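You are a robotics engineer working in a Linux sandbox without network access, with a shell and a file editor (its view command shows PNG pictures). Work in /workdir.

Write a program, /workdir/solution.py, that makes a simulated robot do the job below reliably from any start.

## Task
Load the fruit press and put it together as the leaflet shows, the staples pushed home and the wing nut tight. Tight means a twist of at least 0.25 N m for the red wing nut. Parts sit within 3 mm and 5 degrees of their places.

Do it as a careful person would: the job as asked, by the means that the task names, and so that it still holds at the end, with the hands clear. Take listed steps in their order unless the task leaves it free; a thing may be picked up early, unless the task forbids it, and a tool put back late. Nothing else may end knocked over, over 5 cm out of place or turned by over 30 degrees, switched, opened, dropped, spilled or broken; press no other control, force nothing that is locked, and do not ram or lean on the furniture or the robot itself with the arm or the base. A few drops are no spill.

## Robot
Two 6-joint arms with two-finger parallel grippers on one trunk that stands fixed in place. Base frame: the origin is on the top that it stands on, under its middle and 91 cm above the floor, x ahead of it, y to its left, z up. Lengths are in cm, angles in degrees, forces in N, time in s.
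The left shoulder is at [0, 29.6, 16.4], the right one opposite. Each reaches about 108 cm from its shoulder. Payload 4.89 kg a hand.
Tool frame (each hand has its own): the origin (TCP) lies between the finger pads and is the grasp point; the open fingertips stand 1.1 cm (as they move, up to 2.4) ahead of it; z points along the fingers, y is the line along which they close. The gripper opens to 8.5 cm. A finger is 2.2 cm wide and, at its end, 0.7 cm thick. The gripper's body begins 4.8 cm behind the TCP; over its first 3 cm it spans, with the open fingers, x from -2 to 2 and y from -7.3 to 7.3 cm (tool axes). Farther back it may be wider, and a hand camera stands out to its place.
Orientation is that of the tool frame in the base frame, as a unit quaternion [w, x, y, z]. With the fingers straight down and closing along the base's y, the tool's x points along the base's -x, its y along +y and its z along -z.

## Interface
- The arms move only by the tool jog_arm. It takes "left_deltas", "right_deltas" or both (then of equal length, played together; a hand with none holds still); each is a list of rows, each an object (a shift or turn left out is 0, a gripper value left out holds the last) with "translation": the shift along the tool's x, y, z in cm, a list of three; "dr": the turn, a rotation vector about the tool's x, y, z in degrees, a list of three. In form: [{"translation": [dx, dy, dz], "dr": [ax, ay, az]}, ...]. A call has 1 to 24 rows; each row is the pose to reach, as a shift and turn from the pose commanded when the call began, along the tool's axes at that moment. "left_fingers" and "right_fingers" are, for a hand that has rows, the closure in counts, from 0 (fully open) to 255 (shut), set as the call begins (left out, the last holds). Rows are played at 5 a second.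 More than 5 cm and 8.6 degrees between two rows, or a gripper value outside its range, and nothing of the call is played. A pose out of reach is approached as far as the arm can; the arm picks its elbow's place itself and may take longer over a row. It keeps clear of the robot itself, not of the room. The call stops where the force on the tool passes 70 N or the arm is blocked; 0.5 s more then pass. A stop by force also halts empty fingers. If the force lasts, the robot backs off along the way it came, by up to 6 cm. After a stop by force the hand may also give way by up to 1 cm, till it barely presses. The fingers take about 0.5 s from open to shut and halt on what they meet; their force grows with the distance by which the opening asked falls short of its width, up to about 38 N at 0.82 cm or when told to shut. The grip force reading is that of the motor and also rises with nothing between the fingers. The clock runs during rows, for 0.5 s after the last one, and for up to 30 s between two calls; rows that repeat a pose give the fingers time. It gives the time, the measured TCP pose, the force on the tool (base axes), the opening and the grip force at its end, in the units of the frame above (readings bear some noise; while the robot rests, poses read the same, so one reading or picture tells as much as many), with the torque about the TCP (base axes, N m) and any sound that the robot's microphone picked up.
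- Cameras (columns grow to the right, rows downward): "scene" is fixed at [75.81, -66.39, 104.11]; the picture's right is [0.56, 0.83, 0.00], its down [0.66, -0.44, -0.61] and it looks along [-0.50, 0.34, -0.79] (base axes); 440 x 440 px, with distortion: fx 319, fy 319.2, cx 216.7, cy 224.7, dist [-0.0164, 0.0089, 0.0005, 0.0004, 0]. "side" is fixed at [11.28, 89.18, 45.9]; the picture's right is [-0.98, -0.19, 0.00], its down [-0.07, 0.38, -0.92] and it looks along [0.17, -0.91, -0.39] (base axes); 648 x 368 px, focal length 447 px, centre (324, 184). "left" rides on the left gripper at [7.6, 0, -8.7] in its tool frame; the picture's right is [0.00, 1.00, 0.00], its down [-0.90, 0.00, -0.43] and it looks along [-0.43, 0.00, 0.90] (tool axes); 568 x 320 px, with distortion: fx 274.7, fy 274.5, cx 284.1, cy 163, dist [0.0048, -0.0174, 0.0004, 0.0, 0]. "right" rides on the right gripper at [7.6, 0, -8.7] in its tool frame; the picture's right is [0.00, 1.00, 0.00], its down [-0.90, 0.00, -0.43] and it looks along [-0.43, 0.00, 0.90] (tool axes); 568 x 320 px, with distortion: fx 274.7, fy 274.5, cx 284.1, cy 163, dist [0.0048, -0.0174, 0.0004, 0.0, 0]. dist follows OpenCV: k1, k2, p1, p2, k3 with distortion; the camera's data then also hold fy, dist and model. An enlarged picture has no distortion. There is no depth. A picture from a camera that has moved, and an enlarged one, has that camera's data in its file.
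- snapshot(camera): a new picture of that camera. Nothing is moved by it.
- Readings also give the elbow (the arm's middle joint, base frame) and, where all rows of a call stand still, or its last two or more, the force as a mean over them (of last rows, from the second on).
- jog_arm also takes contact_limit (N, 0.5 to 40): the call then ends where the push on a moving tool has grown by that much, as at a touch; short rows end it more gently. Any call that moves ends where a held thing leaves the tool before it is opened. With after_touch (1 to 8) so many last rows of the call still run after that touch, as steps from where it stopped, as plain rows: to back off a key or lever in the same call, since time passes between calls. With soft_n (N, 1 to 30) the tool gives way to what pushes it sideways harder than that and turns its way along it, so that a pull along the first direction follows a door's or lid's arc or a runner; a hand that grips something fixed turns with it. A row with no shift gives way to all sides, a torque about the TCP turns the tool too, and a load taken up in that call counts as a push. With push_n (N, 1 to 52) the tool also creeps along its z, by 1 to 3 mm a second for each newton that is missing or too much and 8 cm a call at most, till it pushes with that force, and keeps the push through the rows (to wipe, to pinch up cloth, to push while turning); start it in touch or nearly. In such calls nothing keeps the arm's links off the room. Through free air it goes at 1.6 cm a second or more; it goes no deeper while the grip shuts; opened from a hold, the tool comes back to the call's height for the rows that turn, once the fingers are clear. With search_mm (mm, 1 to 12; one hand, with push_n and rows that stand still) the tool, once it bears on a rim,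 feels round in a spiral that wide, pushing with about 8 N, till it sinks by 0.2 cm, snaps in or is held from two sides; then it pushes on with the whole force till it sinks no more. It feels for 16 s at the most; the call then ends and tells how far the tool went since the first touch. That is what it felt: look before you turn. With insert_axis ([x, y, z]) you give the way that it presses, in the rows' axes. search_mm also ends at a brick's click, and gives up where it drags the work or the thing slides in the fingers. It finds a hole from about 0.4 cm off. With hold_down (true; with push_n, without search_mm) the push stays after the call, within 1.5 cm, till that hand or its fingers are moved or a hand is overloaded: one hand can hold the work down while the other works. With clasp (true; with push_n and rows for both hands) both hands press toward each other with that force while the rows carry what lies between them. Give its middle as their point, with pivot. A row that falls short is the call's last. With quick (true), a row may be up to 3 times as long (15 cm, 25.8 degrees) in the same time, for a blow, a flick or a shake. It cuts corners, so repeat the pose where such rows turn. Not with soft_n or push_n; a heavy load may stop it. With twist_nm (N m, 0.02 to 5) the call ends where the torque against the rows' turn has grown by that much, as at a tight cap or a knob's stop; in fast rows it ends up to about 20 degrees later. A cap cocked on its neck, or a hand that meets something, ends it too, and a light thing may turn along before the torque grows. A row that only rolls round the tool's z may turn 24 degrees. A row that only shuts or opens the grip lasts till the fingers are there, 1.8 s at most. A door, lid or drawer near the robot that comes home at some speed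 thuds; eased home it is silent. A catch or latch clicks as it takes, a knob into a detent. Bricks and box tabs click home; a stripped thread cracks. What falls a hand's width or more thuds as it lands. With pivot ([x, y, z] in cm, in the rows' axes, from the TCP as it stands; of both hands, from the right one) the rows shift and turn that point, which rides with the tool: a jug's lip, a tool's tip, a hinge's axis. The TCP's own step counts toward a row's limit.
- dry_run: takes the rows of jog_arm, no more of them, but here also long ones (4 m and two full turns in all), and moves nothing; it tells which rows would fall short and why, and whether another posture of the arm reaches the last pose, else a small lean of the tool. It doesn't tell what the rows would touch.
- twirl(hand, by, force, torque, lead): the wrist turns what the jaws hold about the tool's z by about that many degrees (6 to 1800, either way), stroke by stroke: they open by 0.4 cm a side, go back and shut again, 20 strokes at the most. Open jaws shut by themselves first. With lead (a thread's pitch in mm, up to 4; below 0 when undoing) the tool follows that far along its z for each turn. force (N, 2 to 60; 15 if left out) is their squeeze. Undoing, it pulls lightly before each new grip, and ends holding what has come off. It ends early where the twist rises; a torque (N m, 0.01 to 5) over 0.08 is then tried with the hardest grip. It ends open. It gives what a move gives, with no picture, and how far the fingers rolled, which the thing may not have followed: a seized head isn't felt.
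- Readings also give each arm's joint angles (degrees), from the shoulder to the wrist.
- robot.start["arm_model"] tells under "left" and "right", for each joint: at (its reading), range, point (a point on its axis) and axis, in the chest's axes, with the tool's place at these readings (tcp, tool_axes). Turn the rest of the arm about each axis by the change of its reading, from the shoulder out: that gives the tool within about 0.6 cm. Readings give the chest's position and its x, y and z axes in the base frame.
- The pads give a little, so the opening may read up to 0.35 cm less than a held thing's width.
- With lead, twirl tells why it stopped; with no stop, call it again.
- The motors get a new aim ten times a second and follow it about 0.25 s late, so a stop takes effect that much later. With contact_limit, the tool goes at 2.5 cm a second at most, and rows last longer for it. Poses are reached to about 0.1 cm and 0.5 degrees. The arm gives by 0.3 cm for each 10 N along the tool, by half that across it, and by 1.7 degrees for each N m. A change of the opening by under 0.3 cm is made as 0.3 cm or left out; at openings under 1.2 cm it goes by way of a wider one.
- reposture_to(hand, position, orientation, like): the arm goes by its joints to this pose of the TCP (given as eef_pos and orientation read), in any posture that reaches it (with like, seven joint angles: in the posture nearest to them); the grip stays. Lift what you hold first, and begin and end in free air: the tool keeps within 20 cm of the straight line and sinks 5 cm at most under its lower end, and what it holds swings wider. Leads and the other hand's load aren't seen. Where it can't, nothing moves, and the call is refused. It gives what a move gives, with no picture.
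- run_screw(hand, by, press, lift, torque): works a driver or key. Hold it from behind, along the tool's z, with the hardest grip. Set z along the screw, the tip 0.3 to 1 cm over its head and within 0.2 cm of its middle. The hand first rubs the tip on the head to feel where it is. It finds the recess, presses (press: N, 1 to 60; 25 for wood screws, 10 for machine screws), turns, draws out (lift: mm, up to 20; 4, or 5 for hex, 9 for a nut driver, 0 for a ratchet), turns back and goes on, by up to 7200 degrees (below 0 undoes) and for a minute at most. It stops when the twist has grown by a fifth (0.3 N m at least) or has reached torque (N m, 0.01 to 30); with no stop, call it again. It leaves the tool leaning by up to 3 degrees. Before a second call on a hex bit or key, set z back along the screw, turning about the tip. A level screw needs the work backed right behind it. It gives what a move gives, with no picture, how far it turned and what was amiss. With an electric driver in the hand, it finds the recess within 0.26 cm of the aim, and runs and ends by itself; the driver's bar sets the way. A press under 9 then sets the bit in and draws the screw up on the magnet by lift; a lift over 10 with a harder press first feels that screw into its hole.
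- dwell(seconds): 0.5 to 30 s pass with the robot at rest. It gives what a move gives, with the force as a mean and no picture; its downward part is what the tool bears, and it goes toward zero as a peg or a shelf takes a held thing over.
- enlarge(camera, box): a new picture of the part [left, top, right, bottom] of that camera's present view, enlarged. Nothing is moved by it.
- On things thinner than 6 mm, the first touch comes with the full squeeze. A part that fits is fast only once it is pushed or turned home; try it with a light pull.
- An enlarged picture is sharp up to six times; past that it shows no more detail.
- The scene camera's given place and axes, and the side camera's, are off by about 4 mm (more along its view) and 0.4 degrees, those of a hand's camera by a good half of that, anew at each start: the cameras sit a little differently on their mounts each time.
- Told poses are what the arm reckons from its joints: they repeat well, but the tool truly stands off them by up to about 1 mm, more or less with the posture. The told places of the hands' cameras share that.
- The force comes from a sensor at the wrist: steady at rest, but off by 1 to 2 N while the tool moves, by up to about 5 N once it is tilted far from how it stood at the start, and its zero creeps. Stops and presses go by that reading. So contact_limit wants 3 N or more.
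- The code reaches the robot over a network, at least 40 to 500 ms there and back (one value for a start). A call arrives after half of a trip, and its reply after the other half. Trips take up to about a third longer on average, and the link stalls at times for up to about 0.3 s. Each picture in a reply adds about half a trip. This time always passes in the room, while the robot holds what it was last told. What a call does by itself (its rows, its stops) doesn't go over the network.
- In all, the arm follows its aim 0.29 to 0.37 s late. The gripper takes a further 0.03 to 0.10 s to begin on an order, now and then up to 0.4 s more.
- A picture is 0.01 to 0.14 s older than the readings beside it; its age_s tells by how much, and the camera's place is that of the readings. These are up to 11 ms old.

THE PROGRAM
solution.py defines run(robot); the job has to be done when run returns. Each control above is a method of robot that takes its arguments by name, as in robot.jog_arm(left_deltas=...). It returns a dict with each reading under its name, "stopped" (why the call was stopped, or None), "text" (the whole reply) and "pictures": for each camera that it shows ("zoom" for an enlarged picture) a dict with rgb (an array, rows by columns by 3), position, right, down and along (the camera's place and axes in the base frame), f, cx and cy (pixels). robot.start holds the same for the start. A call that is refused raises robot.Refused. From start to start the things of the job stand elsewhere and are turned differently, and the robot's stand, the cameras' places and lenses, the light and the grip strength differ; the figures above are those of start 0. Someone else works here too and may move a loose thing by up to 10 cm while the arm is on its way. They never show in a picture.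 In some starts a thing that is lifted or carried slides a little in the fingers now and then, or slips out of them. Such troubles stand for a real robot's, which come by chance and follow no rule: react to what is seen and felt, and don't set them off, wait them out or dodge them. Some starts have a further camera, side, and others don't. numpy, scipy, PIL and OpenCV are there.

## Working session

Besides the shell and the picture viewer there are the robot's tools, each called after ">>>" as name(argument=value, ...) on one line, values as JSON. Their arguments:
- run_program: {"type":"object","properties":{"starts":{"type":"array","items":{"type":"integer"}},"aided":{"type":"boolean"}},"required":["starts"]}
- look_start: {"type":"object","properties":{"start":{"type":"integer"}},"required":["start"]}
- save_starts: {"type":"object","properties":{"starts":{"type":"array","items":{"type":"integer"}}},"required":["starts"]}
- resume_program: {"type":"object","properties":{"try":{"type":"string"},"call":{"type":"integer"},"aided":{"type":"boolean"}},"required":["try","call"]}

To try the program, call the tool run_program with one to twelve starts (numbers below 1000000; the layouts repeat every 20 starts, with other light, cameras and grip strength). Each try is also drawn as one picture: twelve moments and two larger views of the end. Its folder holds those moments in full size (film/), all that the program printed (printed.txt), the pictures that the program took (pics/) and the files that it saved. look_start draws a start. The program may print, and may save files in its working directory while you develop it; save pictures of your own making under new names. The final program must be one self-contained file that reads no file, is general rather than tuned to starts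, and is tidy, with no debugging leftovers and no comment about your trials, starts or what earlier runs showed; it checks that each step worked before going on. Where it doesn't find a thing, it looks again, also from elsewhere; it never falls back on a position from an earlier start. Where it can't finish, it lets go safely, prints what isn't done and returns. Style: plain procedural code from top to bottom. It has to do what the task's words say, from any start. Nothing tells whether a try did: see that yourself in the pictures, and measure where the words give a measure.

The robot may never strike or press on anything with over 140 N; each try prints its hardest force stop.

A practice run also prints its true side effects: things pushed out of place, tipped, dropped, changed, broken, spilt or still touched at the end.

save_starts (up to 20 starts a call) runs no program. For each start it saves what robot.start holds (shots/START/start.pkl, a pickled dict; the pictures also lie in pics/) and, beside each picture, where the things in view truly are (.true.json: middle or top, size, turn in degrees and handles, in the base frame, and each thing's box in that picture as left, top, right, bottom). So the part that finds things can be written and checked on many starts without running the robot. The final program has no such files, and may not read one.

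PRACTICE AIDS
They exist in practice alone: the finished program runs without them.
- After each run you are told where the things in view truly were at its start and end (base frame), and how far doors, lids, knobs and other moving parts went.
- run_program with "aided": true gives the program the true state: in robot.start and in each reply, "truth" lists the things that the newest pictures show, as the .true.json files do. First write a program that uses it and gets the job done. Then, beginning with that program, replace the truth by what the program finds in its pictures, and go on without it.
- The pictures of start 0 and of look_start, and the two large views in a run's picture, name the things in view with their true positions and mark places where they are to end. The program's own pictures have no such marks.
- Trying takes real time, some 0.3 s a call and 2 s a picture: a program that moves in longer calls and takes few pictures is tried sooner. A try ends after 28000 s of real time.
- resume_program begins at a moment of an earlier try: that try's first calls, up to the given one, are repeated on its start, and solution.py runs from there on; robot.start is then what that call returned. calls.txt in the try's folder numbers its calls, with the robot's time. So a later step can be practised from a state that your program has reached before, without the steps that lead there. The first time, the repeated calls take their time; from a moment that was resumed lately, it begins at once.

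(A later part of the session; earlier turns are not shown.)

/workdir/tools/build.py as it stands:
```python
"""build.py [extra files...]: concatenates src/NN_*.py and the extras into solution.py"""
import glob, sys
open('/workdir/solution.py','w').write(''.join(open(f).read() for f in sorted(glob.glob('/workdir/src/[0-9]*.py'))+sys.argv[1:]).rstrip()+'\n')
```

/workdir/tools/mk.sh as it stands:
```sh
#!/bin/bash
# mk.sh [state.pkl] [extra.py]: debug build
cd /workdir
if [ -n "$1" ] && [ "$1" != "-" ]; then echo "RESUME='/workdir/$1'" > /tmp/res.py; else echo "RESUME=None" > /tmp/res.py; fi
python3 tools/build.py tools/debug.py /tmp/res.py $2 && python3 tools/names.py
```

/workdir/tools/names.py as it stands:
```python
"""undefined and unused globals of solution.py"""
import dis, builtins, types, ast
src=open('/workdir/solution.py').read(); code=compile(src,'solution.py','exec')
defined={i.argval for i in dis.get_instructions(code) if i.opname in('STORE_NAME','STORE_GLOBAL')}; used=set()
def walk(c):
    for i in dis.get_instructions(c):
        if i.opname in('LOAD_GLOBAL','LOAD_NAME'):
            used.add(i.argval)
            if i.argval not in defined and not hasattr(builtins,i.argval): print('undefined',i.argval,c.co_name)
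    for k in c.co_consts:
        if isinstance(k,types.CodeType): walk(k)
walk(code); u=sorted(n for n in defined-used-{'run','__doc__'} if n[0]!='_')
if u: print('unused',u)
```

```bash
cd /workdir && cat src/80_job.py; cat tools/debug.py; cat tools/lg.sh; cat tools/j.py
```

```text
# ---------------------------------------------------------------- the wing nut

TIGHT = 0.25


def turning_room(hand, tool):
    """How far the wrist can turn clockwise from this pose."""
    joints = joints_for(hand, tool)
    return -1.0 if joints is None or abs(joints[5]) > 168 else 168 - SIDE[hand] * joints[5]


def roll(robot, hand, angle, step, **options):
    """Turns the tool about its own axis; clockwise, seen from above, for an angle over 0."""
    count = int(np.ceil(abs(angle) / step))
    return play(robot, hand, [tool_pose(hand) @ turn(z=angle * (i + 1) / count) for i in range(count)], **options)


def twist_now(robot, hand):
    return noted(robot.dwell(seconds=0.5))[hand + '_torque'][2]


def on_spindle(name):
    return norm(on_press(name)[:2, 3]) < 0.3 and tilt_of(on_press(name)) < 6 and on_press(name)[2, 3] < SPINDLE_TOP - 0.2


def regrip_nut(robot, hand):
    """Lets go of the nut, turns the wrist back above its wings and takes it again; gives the twist that the free hand reads."""
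    name, held = held_name(hand), HELD.pop(hand)
    set_fingers(robot, hand, held['grasp']['width'] + 0.7)
    glide(robot, hand, shift(z=3.2) @ tool_pose(hand), 1.6)
    pose, score = best_fit(name, [picture(robot, hand, points_of(name))], [THINGS[name]['pose'] @ turn(z=yaw) for yaw in (0, 12, -12)],
                           np.array([0.02, 0.02, 0.05, 0.01, 0.01, 20]))
    if score < 0.8 * FAIR:
        raise Trouble('the nut does not stand on the spindle as it was left')
    THINGS[name]['pose'] = shift(*THINGS['pan']['pose'][:2, 3], pose[2, 3]) @ turn(z=yaw_of(pose))
    upright = [grasp for grasp in GRASPS['nut'] if grasp['pose'][2, 2] < -0.99]
    grasp = max(upright, key=lambda grasp: turning_room(hand, THINGS[name]['pose'] @ grasp['pose']))
    tool = THINGS[name]['pose'] @ grasp['pose']
    roll(robot, hand, turning_room(hand, tool_pose(hand)) - turning_room(hand, tool), 22)
    glide(robot, hand, shift(z=2.8) @ tool)
    ease(robot, hand, tool, 'on its way to the nut')
    free_twist = twist_now(robot, hand)
    set_fingers(robot, hand, 0)
    HELD[hand] = {**held, 'grasp': grasp, 'pose': inv(tool_pose(hand)) @ THINGS[name]['pose']}
    return free_twist


def screw_down(robot, hand):
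    """Runs the nut down the spindle stroke by stroke, and tightens it in small steps."""
    name, free_twist, twists = held_name(hand), twist_now(robot, hand), []
    THINGS[name]['seat'] = None
    for _ in range(18):
        stopped = roll(robot, hand, turning_room(hand, tool_pose(hand)), 8, push_n=5, twist_nm=0.15)
        while stopped and turning_room(hand, tool_pose(hand)) > 4 and on_press(held_name(hand))[2, 3] < 17.6:
            twists.append(twist_now(robot, hand) - free_twist)
            if twists[-1] > 1.6 * TIGHT or (np.array(twists) > 1.1 * TIGHT).sum() > 16:
                return
            roll(robot, hand, 2, 0.7)
        free_twist = regrip_nut(robot, hand)
    raise Trouble('the nut does not come tight')


# ---------------------------------------------------------------- the job

def take(robot, name, goals, by_detour):
    """Takes hold of a thing in a way that leads to one of the goals; gives that move, and whether it is only a detour."""
    views = examine(robot, name)
    grasps = takeable(name, THINGS[name]['pose'])
    READING['barred'].clear()
    for _ in range(24):
        move = plan_move(name, THINGS[name]['pose'], grasps, goals)
        detour = not move and by_detour and plan_detour(name, grasps, goals)
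        move = move or detour or plan_handover(name, grasps, goals)
        if not move:
            break
        if approach(robot, name, move):
            grip(robot, name, move, views)
            return move, bool(detour)
        READING['barred'].append((move['hand'], move['grasp']['number']))
    raise Trouble('there is no way to take the %s' % name)


def install(robot, name):
    """Brings one part to a free seat of its kind."""
    kind = THINGS[name]['kind']
    taken = [THINGS[other]['seat'] for other in seated(kind)]
    places = [seat @ like for number, seat in enumerate(TASK[kind][0]) if number not in taken for like in likes_of(kind)]
    goals = [THINGS['pan']['pose'] @ place for place in places]
    for by_detour in (True, True, False):
        move, detour = take(robot, name, goals, by_detour)
        if not detour:
            break
        raise_held(robot, move['hand'], move['slant'])
        glance_at_held(robot, move['hand'])
        set_down(robot, move['hand'], move['goal'])
    hands = [move['hand']]
    if kind != 'nut' or not on_spindle(name):
        raise_held(robot, move['hand'], move['slant'])
        look_at_held(robot, move['hand'])
        if move['goal'] is None:
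            move = hand_over(robot, move['hand'], goals, move['parking'])
        hands = bring_to_seat(robot, move['hand'], next(place for place, goal in zip(places, goals) if goal is move['goal']))
    if kind == 'nut':
        screw_down(robot, move['hand'])
    let_go(robot, move['hand'])
    THINGS[name]['seat'] = None
    try:
        check_seat(robot, sight_pan(robot, hands), name)
    except Setback:
        check_afresh(robot, name)
    READING['tried'].clear()


def put_aside(robot, hand):
    """Leaves the held thing where it was taken or at a free spot; the nut stays on the spindle."""
    name = held_name(hand)
    if THINGS[name]['kind'] == 'nut' and on_spindle(name):
        THINGS[name]['seat'] = None
        return let_go(robot, hand)
    raise_held(robot, hand)
    glance_at_held(robot, hand)
    origin, holding = HELD[hand]['origin'], {**HELD[hand]['grasp'], 'pose': inv(HELD[hand]['pose']), 'merit': 0}
    choices = [[origin]] if norm(origin[:2, 3] - THINGS['pan']['pose'][:2, 3]) > PAN_RADIUS else []
    choices += [*standing(name), *standing(name, [frame(THINGS[name]['pose'][:3, :3])])]
    for goals in [[shift(z=rise) @ goal for goal in goals] for rise in (0, 1.5, 4) for goals in choices]:
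        for _, grasp, goal in placings(name, [holding], goals):
            parking, room = room_to_place(name, goal, hand, grasp)
            if room > 0.2:
                park(robot, OTHER[hand], parking)
                return set_down(robot, hand, goal)
    raise Trouble('there is no place to put the %s down' % name)


def note_fall(name):
    """Expects a thing that has slipped out to lie below where it was, until it is seen again."""
    thing, others = THINGS[name], obstacles(name)
    while points_of(name)[:, 2].min() > 0.2 and distance_between(shape_of(name), thing['pose'], others) > -0.1:
        thing['pose'] = shift(z=-0.2) @ thing['pose']
    thing.pop('seat', None)
    FALLEN.add(thing['kind'])


def free_hands(robot):
    """Puts aside what is still held and takes both hands up and out."""
    for hand in list(HELD):
        if holds(hand):
            put_aside(robot, hand)
        else:
            note_fall(HELD.pop(hand)['name'])
    for hand in SIDE:
        if hand_room(tool_pose(hand), gap_now(hand), kept_clear()) < 1.5:
            set_fingers(robot, hand, min(gap_now(hand) + 0.6, OPEN))
            withdraw(robot, hand)


def next_kind():
    return next((kind for kind, (seats, _) in TASK.items() if len(seated(kind)) < len(seats)), None)


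def check_top(robot):
    """Measures again the parts that were seated last."""
    for name in next((seated(kind) for kind in list(TASK)[-2::-1] if seated(kind)), []):
        check_afresh(robot, name)


def build(robot):
    """Works through the leaflet, until all is seated or one kind of part has given too much trouble."""
    stale = True
    while next_kind() and TROUBLES.count(next_kind()) < 9:
        kind = next_kind()
        try:
            free_hands(robot)
            if stale:
                survey(robot, len(TROUBLES))
                stale = False
                check_top(robot)
            loose = [name for name, thing in THINGS.items() if thing['kind'] == kind and name not in seated(kind)]
            loose = [name for name in loose if 'seat' in THINGS[name]] or sorted(loose, key=lambda name: -THINGS[name]['score'])
            if not loose:
                raise Trouble('a %s is not to be seen' % kind)
            install(robot, loose[TROUBLES.count(kind) // 2 % len(loose)])
        except (Trouble, robot.Refused) as trouble:
            print(trouble)
            TROUBLES.append(kind)
            stale = stale or not isinstance(trouble, Setback)


def stand_back(robot):
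    """Lets go of what is still held, in the end right below where it is, and takes both arms away from the work."""
    for attempt in range(4):
        try:
            for hand in [hand for hand in HELD if attempt > 1 and holds(hand)]:
                touch_down(robot, hand, shift(z=-points_of(held_name(hand))[:, 2].min()) @ tool_pose(hand))
                let_go(robot, hand)
            free_hands(robot)
            for hand in sorted(SIDE, key=lambda hand: -tool_pose(hand)[2, 3]):
                park(robot, hand)
            return
        except (Trouble, robot.Refused) as trouble:
            print(trouble)


def run(robot):
    begin(robot)
    build(robot)
    stand_back(robot)
    undone = [kind for kind, (seats, _) in TASK.items() if len(seated(kind)) < len(seats)]
    print('not done: ' + ', '.join(undone) if undone else 'the press is put together')


# ================================================================ DEBUG (never in the final program)
import pickle as _pk, time as _tm, os as _os, traceback as _tb
np.set_printoptions(precision=2, suppress=True, linewidth=200)
_KIND={'fruit press pan':'pan','press basket half':'half','basket staple':'staple','apple pulp bag':'bag','half moon board':'moon','pressing block':'block','pressure plate':'plate','brass thrust washer':'washer','red wing nut':'nut'}
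_D={'calls':0,'n':0,'truth':[],'log':open('log.txt','w')}
_print=print
def force_now(hand): return np.array(READING[hand+'_contact_force'],float)
def _log(*a):
    _print('[%d %.0fs]'%(_D['calls'],READING.get('time',0)),*a,file=_D['log'],flush=True)
def print(*a):
    _log('PRINT',*a); _print('[%d]'%_D['calls'],*a)
class _Proxy:
    def __init__(s,r): s.r=r; s.start=r.start; s.Refused=r.Refused
    def __getattr__(s,k):
        def f(**kw):
            _D['calls']+=1
            out=getattr(s.r,k)(**kw)
            if out.get('truth'): _D['truth']=out['truth']
            if out.get('stopped'):
                h='left' if 'left_deltas' in kw else 'right'
                _log('STOP',h,out['stopped'].split(':',1)[-1][:45],'F',out[h+'_contact_force'],'T',out[h+'_torque'],'gap',out[h+'_finger_gap'])
            for key in out:
                if 'out of reach' in key:
                    h=key.split()[0]; jj=np.delete(np.array(out[h+'_joint angles']),2); oj=np.delete(np.array(out[OTHER[h]+'_joint angles']),2)
                    _log('SHORT',h,out[key][:90],jj,oj,'room %.1f'%body_room(h,jj,out[h+'_finger_gap'],oj),[f.name for f in _tb.extract_stack()[-8:-1] if f.name not in('g','play')])
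            return out
        return f
def _vs(name,pose=None):
    t=THINGS[name]; pose=t['pose'] if pose is None else pose; k=t['kind']
    c=moved(pose,SHAPES[k]['middle'] if k!='pan' else (0,-1.25,9.5))
    s='%s yaw %.1f tilt %.1f'%(c,yaw_of(pose),tilt_of(pose))
    T=[x for x in _D['truth'] if _KIND.get(x['name'])==k]
    if T:
        x=min(T,key=lambda x:norm(c-x['centre'])); s+=' | err %s true yaw %.0f tilt %.0f'%(c-x['centre'],x['yaw'],x['tilt'])
    return s
def _shot(tag,name,views):
    ims=[]
    for v in views:
        im=(255*(v['rgb']/255.)**0.75).astype(np.uint8).copy()
        e=visible_edges(shape_of(name),THINGS[name]['pose'],v,solids_but(name))
        for p in projected(v,moved(THINGS[name]['pose'],e[:,:3]))[0]: cv2.circle(im,(int(p[0]*16),int(p[1]*16)),14,(0,255,255),-1,cv2.LINE_AA,4)
        ims.append(cv2.resize(im[::-1,::-1],(568,320)))
    if ims: cv2.imwrite('d%03d_%s_%s.jpg'%(_D['calls'],tag,name.replace(' ','')),np.hstack(ims)[...,::-1],[1,88])
def _strip(views): return [{k:x for k,x in v.items() if k not in('tones','slopes')} for v in views]
def _wrap(fname,before=None,after=None):
    f=globals()[fname]
    def g(*a,**k):
        if before: before(*a,**k)
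        try: r=f(*a,**k)
        except Trouble:
            if after and fname in('measure_held',): _shot('FAIL',HELD[a[0]]['name'],a[1])
            raise
        if after: after(r,*a,**k)
        return r
    globals()[fname]=g
def _state(*a):
    _pk.dump((THINGS,HELD,MOUNT,{k:READING[k] for k in READING if k in('calibrated','tried','surveys')},_D['calls']),open('state%d.pkl'%_D['calls'],'wb'))
    _log('=== state',*a[1:])
def _bf(r,name,views,*a,**k):
    _D['last']=(name,views,r[1])
    import sys
    c=sys._getframe(2).f_code.co_name
    if c in('grip','regrip_nut') and len(views)==1: _log(c,'view %.2f'%r[1],_vs(name,r[0]))
_wrap('best_fit',after=_bf)
_wrap('install',before=_state)
_wrap('take_stock',before=lambda views,*a:_pk.dump(([{**v,'rgb':cv2.imencode('.png',v['rgb'])[1],'free':v['free'].astype(np.float16)} for v in _strip(views)],THINGS,MOUNT,_D['truth']),open('survey%d.pkl'%_D['calls'],'wb')),
      after=lambda r,*a:[_log('stock',n,'%.2f'%t.get('score',0),_vs(n)) for n,t in THINGS.items() if t['kind']!='holder'])
_wrap('calibrate',after=lambda r,*a:_log('mount',*['%s %s %s'%(h,M[:3,3],rotation_vector(M)) for h,M in MOUNT.items()]))
def _ex(r,robot,name): _log('examine',name,len(r),'%.2f'%THINGS[name]['score'],_vs(name)); _shot('ex',name,r)
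_wrap('examine',after=_ex)
def _tk(robot,name,m,views):
    g=m['grasp']; _log('take',name,m['hand'],m['parking'],'tip',moved(g['pose'],(0,0,fingertip(g['width']))),'no %d tilt %.0f'%(g['number'],180-tilt_of(THINGS[name]['pose']@g['pose'])),'open %.1f room %.1f slant %d'%(g['opening'],m['room'],m['slant']))
_wrap('grip',before=_tk)
_wrap('approach',after=lambda r,robot,name,m:r or _log('barred',name,m['hand'],m['grasp']['number'],'room %.1f slant %d'%(m['room'],m['slant'])))
_wrap('set_fingers',after=lambda r,robot,hand,gap:gap==0 and _log('closed %.2f'%r))
def _mh(r,hand,views):
    n=HELD[hand]['name']; d=HELD[hand]['pose']@HELD[hand]['grasp']['pose']
    _log('held',n,len(views),'%.2f'%_D['last'][2],'gap %.2f'%gap_now(hand),'slip',d[:3,3],rotation_vector(d),_vs(n)); _shot('held',n,views)
_wrap('measure_held',after=_mh)
_wrap('sight_pan',after=lambda r,*a:_log('pan',_vs('pan'),*['%s %s'%(h,(M@THINGS['pan']['pose']-THINGS['pan']['pose'])[:3,3]) for h,M in r.items()]))
_wrap('touch_down',after=lambda r,robot,hand,*a:_log('touch %.2f'%r,force_now(hand)))
def _mf(r,name,seat,*a): _log('seat',name,'%.2f'%_D['last'][2],'ok' if r else 'BAD','off',misfit(name,seat),on_press(name)[:3,3],_vs(name)); _shot('seat',name,_D['last'][1])
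_wrap('sits_well',after=_mf)
_wrap('plan_detour',after=lambda r,name,*a:_log('detour',name,r and (r['hand'],r['goal'][:3,3])))
_survey,_check_top=survey,check_top
def survey(robot,n):
    if not(RESUME and n==0): _survey(robot,n)
def check_top(robot):
    if not(RESUME and _D.setdefault('tops',0)==0): _check_top(robot)
    _D['tops']=1
_wrap('twist_now',after=lambda r,robot,hand:_log('twist %.2f z %.2f yaw %.0f'%(r,on_press('nut')[2,3],yaw_of(tool_pose(hand)@DOWN)),force_now(hand),READING.get('sound') or ''))
_wrap('plan_passing',after=lambda r,name,hand,g,*a:_log('passing',name,hand,g['number'],r and (r['grasp']['number'],moved(r['meeting'],shape_of(name)['middle']),(r['meeting']@g['pose'])[:3,2],(r['meeting']@r['grasp']['pose'])[:3,2])))
_wrap('note_fall',after=lambda r,name:_log('fall',name,_vs(name)))
_travel=travel
def travel(robot,hand,goal,gap=None):
    try: _travel(robot,hand,goal,gap)
    except Trouble:
        _log('travel failed',joints_now(hand),joints_for(hand,goal),(goal-tool_pose(hand))[:3,3],READING['text'][:300].replace('\n',' ')); raise
_run,_begin=run,begin
def begin(robot):
    _begin(robot)
    if RESUME:
        T,H,M,R,c=_pk.load(open(RESUME,'rb')); THINGS.update(T); HELD.update(H); MOUNT.update(M); READING.update(R); _D['calls']=c
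def run(robot):
    try: _run(_Proxy(robot))
    except Exception: _log(_tb.format_exc()); _print(_tb.format_exc()[-700:])
    import resource; _log('cpu %.0f rss %d'%(_tm.process_time(),resource.getrusage(resource.RUSAGE_SELF).ru_maxrss//1024))
def _dump(tag,name,views,**k):
    vs=[{**v,'rgb':cv2.imencode('.png',v['rgb'])[1]} for v in _strip(views)]
    _pk.dump(dict(name=name,views=vs,things=THINGS,held=HELD,mount=MOUNT,truth=_D['truth'],reading={a:b for a,b in READING.items() if a not in('text','truth')},**k),open('f%03d_%s.pkl'%(_D['calls'],tag),'wb'))
_wrap('measure_held',before=lambda hand,views:hand in HELD and _dump('held',HELD[hand]['name'],views,hand=hand))
def _bf0(name,views,starts,*a,**k):
    import sys
    c=sys._getframe(2).f_code.co_name
    if c in('examine','check_seat','regrip_nut','grip'): _dump(c,name,views,starts=starts if isinstance(starts,list) else [starts])
_wrap('anchors_in',before=lambda views:_dump('sight_pan','pan',views))
_wrap('best_fit',before=_bf0)
_wrap('searched_fit',before=_bf0,after=lambda r,name,views,*a:r[1]<GOOD and _log('poor fit',name,'%.2f'%r[1],_vs(name,r[0])))
_wrap('push_staple',after=lambda r,robot,hand,goal:_log('pushed',r,'%.2f'%(tool_pose(hand)-goal)[2,3],force_now(hand)))
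#!/bin/bash
# lg.sh RUN from to [grep -v pattern]: log lines between two call numbers, shortened
awk -v a=$2 -v b=$3 '{n=substr($1,2)+0; if (substr($1,1,1)=="[" && n>=a && n<=b) print}' /workdir/runs/$1/log.txt | grep -vE "${4:-stock| pan |agreement}" | sed -E 's/ +/ /g; s/\[ /[/g; s/ \]/]/g; s/true yaw/ty/; s/; the commanded.*//; s/stopped in row//' | cut -c1-${5:-200}
"""j.py RUN scale n1 n2...: stacks debug overlays into v/a.png"""
import sys,glob,cv2,numpy as np
ims=[cv2.imread(f) for n in sys.argv[3:] for f in sorted(glob.glob('/workdir/runs/%s/d%03d_*.jpg'%(sys.argv[1],int(n))))]
w=max(i.shape[1] for i in ims)
im=np.vstack([np.pad(i,((0,2),(0,w-i.shape[1]),(0,0))) for i in ims]); k=float(sys.argv[2])
cv2.imwrite('/workdir/v/a.png',cv2.resize(im,None,fx=k,fy=k,interpolation=cv2.INTER_AREA))
```

```bash
cd /workdir && tools/mk.sh - tools/x_drop.py && tail -20 solution.py | head -5; df -h /workdir | tail -1; du -sh runs; free -m
```

```text
# ---- practice only: lets parts fall near or over the press, to try the recovery
_bring=bring_to_seat
_DR={'done':set()}
def bring_to_seat(robot,hand,place):
    name=held_name(hand); kind=THINGS[name]['kind']
/dev/vda        252G   11G   71G  13% /
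8.8G	runs
               total        used        free      shared  buff/cache   available
Mem:            3984         386        3228          13         630        3597
Swap:              0           0           0
```

>>> run_program(starts=[101,102,103,106,111,115,117,119], aided=true)

```text
start 101: the program ran to its end; ended at 1757 s after 707 calls; force stops 0; side effects: none; picture: runs/022_start101/film.png
truly, at the start (base frame, cm): fruit press pan middle [37.7, 0.3, 9.5], turned -89.0 degrees; press basket half middle [51.5, 34.4, 5.1], turned -123.0 degrees; basket staple middle [25.4, 34.9, 4.0], turned -92.0 degrees; apple pulp bag middle [15.7, -8.5, 2.6], turned 50.0 degrees; half moon board middle [42.8, -19.6, 2.6], turned -154.0 degrees; pressing block middle [46.9, 18.7, 2.4], turned -10.0 degrees; press basket half middle [34.4, 30.1, 5.5], turned -92.0 degrees; basket staple middle [25.6, 39.9, 4.0], turned -92.0 degrees; apple pulp bag middle [38.9, -49.9, 2.6], turned 179.0 degrees; half moon board middle [14.3, -25.0, 1.4], turned -87.0 degrees; pressing block middle [22.9, 19.4, 2.4], turned 34.0 degrees; pressure plate middle [21.8, -41.3, 2.4], turned 179.0 degrees; brass thrust washer middle [33.0, -41.9, 2.2], turned -92.0 degrees; red wing nut middle [33.3, -35.1, 2.7], turned -2.0 degrees; fruit press leaflet middle [62.7, -0.1, 13.3], turned -93.0 degrees; dark press board middle [34.9, -31.5, 1.6], turned -92.0 degrees
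truly, at the end (base frame, cm): fruit press pan middle [37.7, 0.3, 9.5], turned -89.0 degrees; press basket half middle [35.2, 2.8, 11.2], turned 107.0 degrees; basket staple middle [25.4, 34.9, 4.0], turned -92.0 degrees; apple pulp bag middle [42.3, 0.4, 6.6], turned -89.0 degrees; half moon board middle [42.8, -19.6, 2.6], turned -154.0 degrees; pressing block middle [46.9, 18.7, 2.4], turned -10.0 degrees; press basket half middle [34.4, 30.1, 5.5], turned -92.0 degrees; basket staple middle [25.6, 39.9, 4.0], turned -92.0 degrees; apple pulp bag middle [34.7, 1.4, 6.6], turned 85.0 degrees; half moon board middle [14.3, -25.0, 1.4], turned -87.0 degrees; pressing block middle [22.9, 19.4, 2.4], turned 34.0 degrees; pressure plate middle [21.8, -41.3, 2.4], turned 179.0 degrees; brass thrust washer middle [33.0, -41.9, 2.2], turned -92.0 degrees; red wing nut middle [33.3, -35.1, 2.7], turned -2.0 degrees
truly, parts that move: island near top drawer slides from 0 (shut) to 482 (open) mm: 0 at the start, 0 to 0 on the way, 0 at the end
[80] drops [('half', 0), ('staple', 1), ('plate', 0), ('nut', 0)]
[175] the held thing left the tool
[256] the bag 1 does not sit well
[273] the right hand was stopped on its way to the bag 1
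[338] the right hand was stopped on its way to the bag 1
[390] the bag 1 is not where it was seen
[438] the bag 1 is not where it was seen
[493] the bag 1 is not where it was seen
[550] the bag 1 is not where it was seen
[600] the bag 1 is not where it was seen
[652] the bag 1 is not where it was seen
[706] the bag 1 is not where it was seen
[707] not done: bag, half, staple, moon, block, plate, washer, nut

start 102: the program ran to its end; ended at 2601 s after 1201 calls; force stops 0; side effects: none; picture: runs/022_start102/film.png
truly, at the start (base frame, cm): fruit press pan middle [37.7, 2.1, 9.5], turned -92.0 degrees; press basket half middle [46.2, 43.7, 5.5], turned 98.0 degrees; basket staple middle [24.4, 39.9, 4.0], turned -88.0 degrees; apple pulp bag middle [52.6, -24.2, 3.4], turned -1.0 degrees; half moon board middle [16.8, -6.4, 1.4], turned 108.0 degrees; pressing block middle [23.3, 51.5, 2.0], turned 28.0 degrees; press basket half middle [33.6, 35.7, 5.5], turned -88.0 degrees; basket staple middle [24.3, 44.9, 4.0], turned -88.0 degrees; apple pulp bag middle [16.3, -33.7, 2.6], turned 77.0 degrees; half moon board middle [36.4, -19.0, 2.6], turned -101.0 degrees; pressing block middle [18.3, 16.4, 1.2], turned -179.0 degrees; pressure plate middle [46.6, -33.3, 2.4], turned -166.0 degrees; brass thrust washer middle [33.5, -36.9, 2.2], turned -90.0 degrees; red wing nut middle [33.5, -30.1, 2.7], turned 0.0 degrees; fruit press leaflet middle [62.0, 3.9, 13.3], turned -90.0 degrees; dark press board middle [35.0, -26.5, 1.6], turned -90.0 degrees
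truly, at the end (base frame, cm): fruit press pan middle [37.7, 2.1, 9.5], turned -92.0 degrees; press basket half middle [35.2, 1.7, 8.5], turned 89.0 degrees; basket staple middle [38.6, -6.8, 11.7], turned 88.0 degrees; apple pulp bag middle [35.6, 2.2, 6.6], turned 88.0 degrees; half moon board middle [42.3, 1.7, 10.6], turned -90.0 degrees; pressing block middle [38.9, 0.2, 13.2], turned 101.0 degrees; press basket half middle [42.5, 1.5, 8.5], turned -92.0 degrees; basket staple middle [39.1, 9.6, 12.3], turned -92.0 degrees; apple pulp bag middle [42.3, 1.9, 6.6], turned -91.0 degrees; half moon board middle [35.6, 2.0, 10.6], turned 87.0 degrees; pressing block middle [39.0, 4.3, 13.2], turned -92.0 degrees; pressure plate middle [40.0, -2.9, 14.8], turned -141.0 degrees; brass thrust washer middle [33.6, -36.9, 2.2], turned -90.0 degrees; red wing nut middle [33.6, -30.1, 2.7], turned 0.0 degrees
truly, parts that move: island near top drawer slides from 0 (shut) to 482 (open) mm: 0 at the start, 0 to 0 on the way, 0 at the end
[84] drops [('staple', 1), ('block', 0), ('plate', 0), ('nut', 0)]
[332] the held thing left the tool
[567] the fingers did not close on the block 1 as they should
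[651] the held thing left the tool
[835] the held thing left the tool
[890] the block 2 does not sit well
[897] there is no way to take the block 2
[948] there is no way to take the block 2
[998] there is no way to take the block 2
[1043] there is no way to take the block 2
[1096] there is no way to take the block 2
[1148] there is no way to take the block 2
[1199] there is no way to take the block 2
[1201] not done: block, plate, washer, nut

start 103: the program ran to its end; ended at 2669 s after 1281 calls; force stops 0; side effects: fpress basket0 was dropped, not set down; fpress pulp0 was dropped, not set down; fpress moon1 was dropped, not set down; picture: runs/022_start103/film.png
truly, at the start (base frame, cm): fruit press pan middle [37.2, -0.9, 9.5], turned -91.0 degrees; press basket half middle [47.8, 29.2, 5.1], turned -32.0 degrees; basket staple middle [23.9, 32.1, 4.0], turned -90.0 degrees; apple pulp bag middle [35.0, -16.0, 3.5], turned -173.0 degrees; half moon board middle [42.1, -49.7, 1.4], turned -170.0 degrees; pressing block middle [26.7, 45.6, 1.2], turned -57.0 degrees; press basket half middle [33.0, 27.6, 5.5], turned -90.0 degrees; basket staple middle [24.0, 37.1, 4.0], turned -90.0 degrees; apple pulp bag middle [13.8, -2.4, 2.6], turned 7.0 degrees; half moon board middle [12.4, -25.9, 1.4], turned 48.0 degrees; pressing block middle [12.8, 24.0, 1.2], turned -5.0 degrees; pressure plate middle [50.7, -38.7, 2.4], turned 159.0 degrees; brass thrust washer middle [34.3, -41.8, 2.2], turned -90.0 degrees; red wing nut middle [34.3, -35.0, 2.7], turned 0.0 degrees; fruit press leaflet middle [65.9, -1.1, 13.3], turned -90.0 degrees; dark press board middle [35.8, -31.4, 1.6], turned -90.0 degrees
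truly, at the end (base frame, cm): fruit press pan middle [37.2, -0.9, 9.5], turned -91.0 degrees; press basket half middle [34.7, -0.7, 8.3], turned 88.0 degrees; basket staple middle [38.6, 7.3, 11.7], turned -95.0 degrees; apple pulp bag middle [41.8, -1.0, 6.6], turned 89.0 degrees; half moon board middle [35.0, -0.9, 10.6], turned 89.0 degrees; pressing block middle [38.3, 1.4, 13.2], turned 89.0 degrees; press basket half middle [41.9, -1.1, 8.3], turned -91.0 degrees; basket staple middle [38.1, -9.1, 11.7], turned -96.0 degrees; apple pulp bag middle [35.0, -0.8, 6.6], turned 88.0 degrees; half moon board middle [41.8, -1.0, 10.6], turned -91.0 degrees; pressing block middle [38.3, -3.1, 13.2], turned 89.0 degrees; pressure plate middle [38.4, -0.8, 15.6], turned 71.0 degrees; brass thrust washer middle [38.4, -0.8, 17.0], turned -177.0 degrees; red wing nut middle [38.4, -0.9, 18.7], turned -57.0 degrees
truly, parts that move: island near top drawer slides from 0 (shut) to 482 (open) mm: 0 at the start, 0 to 0 on the way, 0 at the end
[87] drops [('bag', 0), ('half', 1), ('moon', 1), ('block', 0)]
[92] the held thing left the tool
[312] the held thing left the tool
[583] the held thing left the tool
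[710] the held thing left the tool
[809] the block 1 is not to be seen in the fingers
[1281] the press is put together

start 106: the program ran to its end; ended at 1981 s after 862 calls; force stops 0; side effects: none; picture: runs/022_start106/film.png
truly, at the start (base frame, cm): fruit press pan middle [30.0, 3.5, 9.5], turned -90.0 degrees; press basket half middle [45.6, 40.4, 5.2], turned 143.0 degrees; basket staple middle [20.0, 39.1, 4.0], turned -86.0 degrees; apple pulp bag middle [41.2, -15.0, 3.8], turned 59.0 degrees; half moon board middle [19.9, -18.3, 2.6], turned 176.0 degrees; pressing block middle [26.5, 50.5, 1.2], turned 104.0 degrees; press basket half middle [29.4, 35.2, 5.5], turned -86.0 degrees; basket staple middle [19.7, 44.1, 4.0], turned -86.0 degrees; apple pulp bag middle [31.9, -19.5, 3.8], turned -90.0 degrees; half moon board middle [9.1, -29.1, 1.4], turned -176.0 degrees; pressing block middle [40.7, 22.6, 2.4], turned -164.0 degrees; pressure plate middle [48.6, -30.8, 1.8], turned 59.0 degrees; brass thrust washer middle [28.5, -36.9, 2.2], turned -90.0 degrees; red wing nut middle [28.5, -30.1, 2.7], turned 0.0 degrees; fruit press leaflet middle [59.2, 4.9, 13.3], turned -89.0 degrees; tulip bunch middle [96.1, 3.5, 21.7], turned -90.0 degrees
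truly, at the end (base frame, cm): fruit press pan middle [30.0, 3.5, 9.5], turned -90.0 degrees; press basket half middle [27.7, 3.5, 8.3], turned 90.0 degrees; basket staple middle [14.6, 30.0, 1.1], turned -8.0 degrees; apple pulp bag middle [34.5, 3.4, 6.6], turned -90.0 degrees; half moon board middle [19.9, -18.3, 2.6], turned 176.0 degrees; pressing block middle [26.5, 50.5, 1.2], turned 104.0 degrees; press basket half middle [34.8, 3.5, 8.3], turned -91.0 degrees; basket staple middle [31.3, 11.6, 11.7], turned 90.0 degrees; apple pulp bag middle [27.8, 3.5, 6.6], turned 90.0 degrees; half moon board middle [9.1, -29.1, 1.4], turned -176.0 degrees; pressing block middle [40.7, 22.6, 2.4], turned -164.0 degrees; pressure plate middle [48.6, -30.8, 1.8], turned 59.0 degrees; brass thrust washer middle [28.5, -36.9, 2.2], turned -90.0 degrees; red wing nut middle [28.5, -30.1, 2.7], turned 0.0 degrees
[119] drops [('bag', 1), ('staple', 0), ('moon', 0), ('block', 0)]
[165] the held thing left the tool
[374] the held thing left the tool
[380] the left arm fell short
[438] there is no way to take the staple 1
[544] there is no way to take the staple 1
[598] there is no way to take the staple 1
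[648] there is no way to take the staple 1
[700] there is no way to take the staple 1
[753] there is no way to take the staple 1
[807] there is no way to take the staple 1
[861] there is no way to take the staple 1
[862] not done: staple, moon, block, plate, washer, nut

start 111: the program ran to its end; ended at 3405 s after 1419 calls; force stops 0; side effects: fpress moon1 was dropped, not set down; fpress basket0 was dropped, not set down; fpress pulp0 was dropped, not set down; picture: runs/022_start111/film.png
truly, at the start (base frame, cm): fruit press pan middle [32.9, 0.7, 9.5], turned -94.0 degrees; press basket half middle [50.9, 34.4, 5.1], turned 26.0 degrees; basket staple middle [23.3, 34.4, 4.0], turned -83.0 degrees; apple pulp bag middle [44.7, -33.4, 3.8], turned -83.0 degrees; half moon board middle [24.4, -22.2, 2.6], turned 66.0 degrees; pressing block middle [22.4, 31.1, 2.4], turned -81.0 degrees; press basket half middle [32.9, 31.2, 5.5], turned -83.0 degrees; basket staple middle [22.6, 39.4, 4.0], turned -83.0 degrees; apple pulp bag middle [39.9, -18.6, 3.8], turned 160.0 degrees; half moon board middle [15.2, -30.3, 1.4], turned 92.0 degrees; pressing block middle [16.1, -1.8, 1.2], turned 172.0 degrees; pressure plate middle [55.1, -29.2, 1.2], turned -166.0 degrees; brass thrust washer middle [33.5, -41.9, 2.2], turned -90.0 degrees; red wing nut middle [33.5, -35.1, 2.7], turned 0.0 degrees; dark press board middle [35.0, -31.5, 1.6], turned -90.0 degrees; fruit press leaflet middle [62.7, -0.1, 13.3], turned -88.0 degrees
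truly, at the end (base frame, cm): fruit press pan middle [32.9, 0.7, 9.5], turned -94.0 degrees; press basket half middle [30.6, 0.9, 8.3], turned 85.0 degrees; basket staple middle [33.4, -7.5, 11.7], turned 86.0 degrees; apple pulp bag middle [37.4, 0.3, 6.6], turned -94.0 degrees; half moon board middle [37.5, 0.3, 10.6], turned -95.0 degrees; pressing block middle [34.3, 2.9, 13.2], turned -94.0 degrees; press basket half middle [37.7, 0.3, 8.3], turned -95.0 degrees; basket staple middle [34.9, 8.6, 11.7], turned 86.0 degrees; apple pulp bag middle [30.7, 0.8, 6.6], turned 85.0 degrees; half moon board middle [30.6, 0.8, 10.6], turned 86.0 degrees; pressing block middle [34.0, -1.7, 13.2], turned -94.0 degrees; pressure plate middle [34.1, 0.6, 15.6], turned -137.0 degrees; brass thrust washer middle [34.0, 0.6, 17.0], turned 169.0 degrees; red wing nut middle [34.1, 0.6, 18.7], turned 27.0 degrees
[81] drops [('bag', 0), ('half', 1), ('moon', 1), ('block', 1)]
[87] the held thing left the tool
[213] the half 1 has been moved
[329] the held thing left the tool
[630] the held thing left the tool
[819] the left hand was stopped on its way to the block 2
[878] the left hand was stopped on its way to the block 2
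[942] the right hand was stopped on its way to the block 2
[1016] the right hand was stopped on its way to the block 2
[1093] the held thing left the tool
[1419] the press is put together

start 115: the program ran to its end; ended at 2342 s after 927 calls; force stops 0; side effects: none; picture: runs/022_start115/film.png
truly, at the start (base frame, cm): fruit press pan middle [35.0, -1.5, 9.5], turned -90.0 degrees; press basket half middle [49.9, 32.8, 5.1], turned -151.0 degrees; basket staple middle [26.3, 33.5, 4.0], turned -88.0 degrees; apple pulp bag middle [45.4, -24.5, 3.8], turned -90.0 degrees; half moon board middle [29.2, -19.7, 2.6], turned -95.0 degrees; pressing block middle [44.3, 16.3, 2.4], turned -16.0 degrees; press basket half middle [35.5, 29.4, 5.5], turned -88.0 degrees; basket staple middle [26.1, 38.5, 4.0], turned -88.0 degrees; apple pulp bag middle [46.2, -39.2, 3.8], turned 40.0 degrees; half moon board middle [12.8, -25.6, 1.4], turned 138.0 degrees; pressing block middle [19.5, 26.6, 2.0], turned 117.0 degrees; pressure plate middle [19.7, -39.2, 2.2], turned 110.0 degrees; brass thrust washer middle [33.5, -41.9, 2.2], turned -90.0 degrees; red wing nut middle [33.5, -35.1, 2.7], turned 0.0 degrees; fruit press leaflet middle [64.0, -5.2, 13.3], turned -92.0 degrees; tulip bunch middle [101.1, -1.5, 21.7], turned -90.0 degrees
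truly, at the end (base frame, cm): fruit press pan middle [35.0, -1.5, 9.5], turned -90.0 degrees; press basket half middle [32.6, -1.6, 8.3], turned 90.0 degrees; basket staple middle [37.4, -4.3, 10.7], turned -111.0 degrees; apple pulp bag middle [32.6, -1.4, 6.6], turned 89.0 degrees; half moon board middle [29.2, -19.7, 2.6], turned -95.0 degrees; pressing block middle [44.3, 16.3, 2.4], turned -16.0 degrees; press basket half middle [39.7, -1.5, 8.3], turned -90.0 degrees; basket staple middle [26.1, 38.5, 4.0], turned -88.0 degrees; apple pulp bag middle [39.6, -1.6, 6.6], turned -89.0 degrees; half moon board middle [12.8, -25.6, 1.4], turned 138.0 degrees; pressing block middle [19.5, 26.6, 2.0], turned 117.0 degrees; pressure plate middle [19.6, -39.2, 2.2], turned 110.0 degrees; brass thrust washer middle [33.5, -41.9, 2.2], turned -90.0 degrees; red wing nut middle [33.5, -35.1, 2.7], turned 0.0 degrees
[84] drops [('half', 1), ('staple', 0), ('block', 0), ('nut', 0)]
[224] the left hand was stopped lifting the half 2
[293] the held thing left the tool
[437] the held thing left the tool
[503] there is no way to take the staple 1
[565] there is no way to take the staple 1
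[622] there is no way to take the staple 1
[684] there is no way to take the staple 1
[744] there is no way to take the staple 1
[803] there is no way to take the staple 1
[865] there is no way to take the staple 1
[925] there is no way to take the staple 1
[927] not done: staple, moon, block, plate, washer, nut

start 117: the program ran to its end; ended at 2029 s after 889 calls; force stops 0; side effects: none; picture: runs/022_start117/film.png
truly, at the start (base frame, cm): fruit press pan middle [31.7, -3.4, 9.5], turned -89.0 degrees; press basket half middle [54.5, 27.8, 4.3], turned 134.0 degrees; basket staple middle [24.8, 29.0, 4.0], turned -84.0 degrees; apple pulp bag middle [47.1, -24.5, 3.8], turned -89.0 degrees; half moon board middle [28.1, -24.8, 2.6], turned 126.0 degrees; pressing block middle [12.6, 4.2, 1.2], turned 99.0 degrees; press basket half middle [34.3, 25.5, 5.5], turned -84.0 degrees; basket staple middle [24.3, 34.0, 4.0], turned -84.0 degrees; apple pulp bag middle [38.6, -24.5, 3.8], turned -89.0 degrees; half moon board middle [15.9, -30.8, 1.4], turned 83.0 degrees; pressing block middle [13.5, 16.7, 1.2], turned -4.0 degrees; pressure plate middle [53.1, -38.9, 2.0], turned -77.0 degrees; brass thrust washer middle [35.3, -42.0, 2.2], turned -89.0 degrees; red wing nut middle [35.3, -35.2, 2.7], turned 1.0 degrees; fruit press leaflet middle [64.0, -2.1, 13.3], turned -87.0 degrees; dark press board middle [36.7, -31.5, 1.6], turned -89.0 degrees
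truly, at the end (base frame, cm): fruit press pan middle [31.7, -3.4, 9.5], turned -89.0 degrees; press basket half middle [29.4, -3.4, 8.3], turned 91.0 degrees; basket staple middle [34.9, -5.0, 11.0], turned 91.0 degrees; apple pulp bag middle [29.6, -3.3, 6.6], turned 91.0 degrees; half moon board middle [28.0, -24.8, 2.6], turned 126.0 degrees; pressing block middle [12.6, 4.2, 1.2], turned 99.0 degrees; press basket half middle [36.5, -3.3, 8.3], turned -89.0 degrees; basket staple middle [33.0, -11.6, 11.7], turned -90.0 degrees; apple pulp bag middle [36.3, -3.3, 6.6], turned -89.0 degrees; half moon board middle [15.9, -30.8, 1.4], turned 83.0 degrees; pressing block middle [13.5, 16.7, 1.2], turned -4.0 degrees; pressure plate middle [53.1, -38.9, 2.0], turned -77.0 degrees; brass thrust washer middle [35.3, -42.0, 2.2], turned -89.0 degrees; red wing nut middle [35.3, -35.2, 2.7], turned 1.0 degrees
[81] drops [('bag', 0), ('staple', 0), ('block', 0), ('plate', 0)]
[86] the held thing left the tool
[275] the half 2 has been moved
[393] the held thing left the tool
[503] there is no way to take the staple 2
[558] there is no way to take the staple 2
[612] there is no way to take the staple 2
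[666] there is no way to take the staple 2
[723] there is no way to take the staple 2
[773] there is no way to take the staple 2
[830] there is no way to take the staple 2
[886] there is no way to take the staple 2
[889] not done: staple, moon, block, plate, washer, nut

start 119: the program ran to its end; ended at 2563 s after 1104 calls; force stops 0; side effects: none; picture: runs/022_start119/film.png
truly, at the start (base frame, cm): fruit press pan middle [34.5, 4.7, 9.5], turned -87.0 degrees; press basket half middle [49.8, 36.1, 5.2], turned 173.0 degrees; basket staple middle [25.6, 40.2, 4.0], turned -89.0 degrees; apple pulp bag middle [45.7, -14.9, 3.8], turned 65.0 degrees; half moon board middle [14.7, 3.2, 1.4], turned 127.0 degrees; pressing block middle [35.6, 48.8, 2.4], turned 93.0 degrees; press basket half middle [34.7, 35.8, 5.5], turned -89.0 degrees; basket staple middle [25.5, 45.2, 4.0], turned -89.0 degrees; apple pulp bag middle [36.0, -17.3, 3.8], turned -98.0 degrees; half moon board middle [25.6, -16.1, 2.6], turned 25.0 degrees; pressing block middle [19.0, 35.8, 1.2], turned -174.0 degrees; pressure plate middle [18.2, -33.9, 2.4], turned -21.0 degrees; brass thrust washer middle [30.2, -34.0, 2.2], turned -98.0 degrees; red wing nut middle [31.1, -27.3, 2.7], turned -8.0 degrees; fruit press leaflet middle [63.5, 3.6, 13.3], turned -89.0 degrees; beech press board middle [35.6, 35.8, 1.9], turned -89.0 degrees
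truly, at the end (base frame, cm): fruit press pan middle [34.5, 4.7, 9.5], turned -87.0 degrees; press basket half middle [32.2, 4.6, 8.3], turned 93.0 degrees; basket staple middle [38.5, 1.7, 11.0], turned -87.0 degrees; apple pulp bag middle [39.1, 4.8, 6.6], turned -88.0 degrees; half moon board middle [14.7, 3.2, 1.4], turned 127.0 degrees; pressing block middle [35.6, 48.8, 2.4], turned 93.0 degrees; press basket half middle [39.4, 4.9, 8.3], turned -87.0 degrees; basket staple middle [35.3, 12.8, 11.7], turned -87.0 degrees; apple pulp bag middle [32.4, 4.6, 6.6], turned 93.0 degrees; half moon board middle [25.6, -16.1, 2.6], turned 25.0 degrees; pressing block middle [19.0, 35.8, 1.2], turned -174.0 degrees; pressure plate middle [18.2, -33.9, 2.4], turned -21.0 degrees; brass thrust washer middle [30.2, -34.0, 2.2], turned -98.0 degrees; red wing nut middle [31.1, -27.3, 2.7], turned -8.0 degrees
[124] drops [('bag', 1), ('half', 0), ('staple', 1), ('plate', 0)]
[177] the held thing left the tool
[282] the bag 2 has turned too far in the fingers
[355] the held thing left the tool
[499] a half is not to be seen
[677] the held thing left the tool
[728] there is no way to take the staple 2
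[778] there is no way to take the staple 2
[836] there is no way to take the staple 2
[885] there is no way to take the staple 2
[939] there is no way to take the staple 2
[993] there is no way to take the staple 2
[1044] there is no way to take the staple 2
[1101] there is no way to take the staple 2
[1104] not done: staple, moon, block, plate, washer, nut
```

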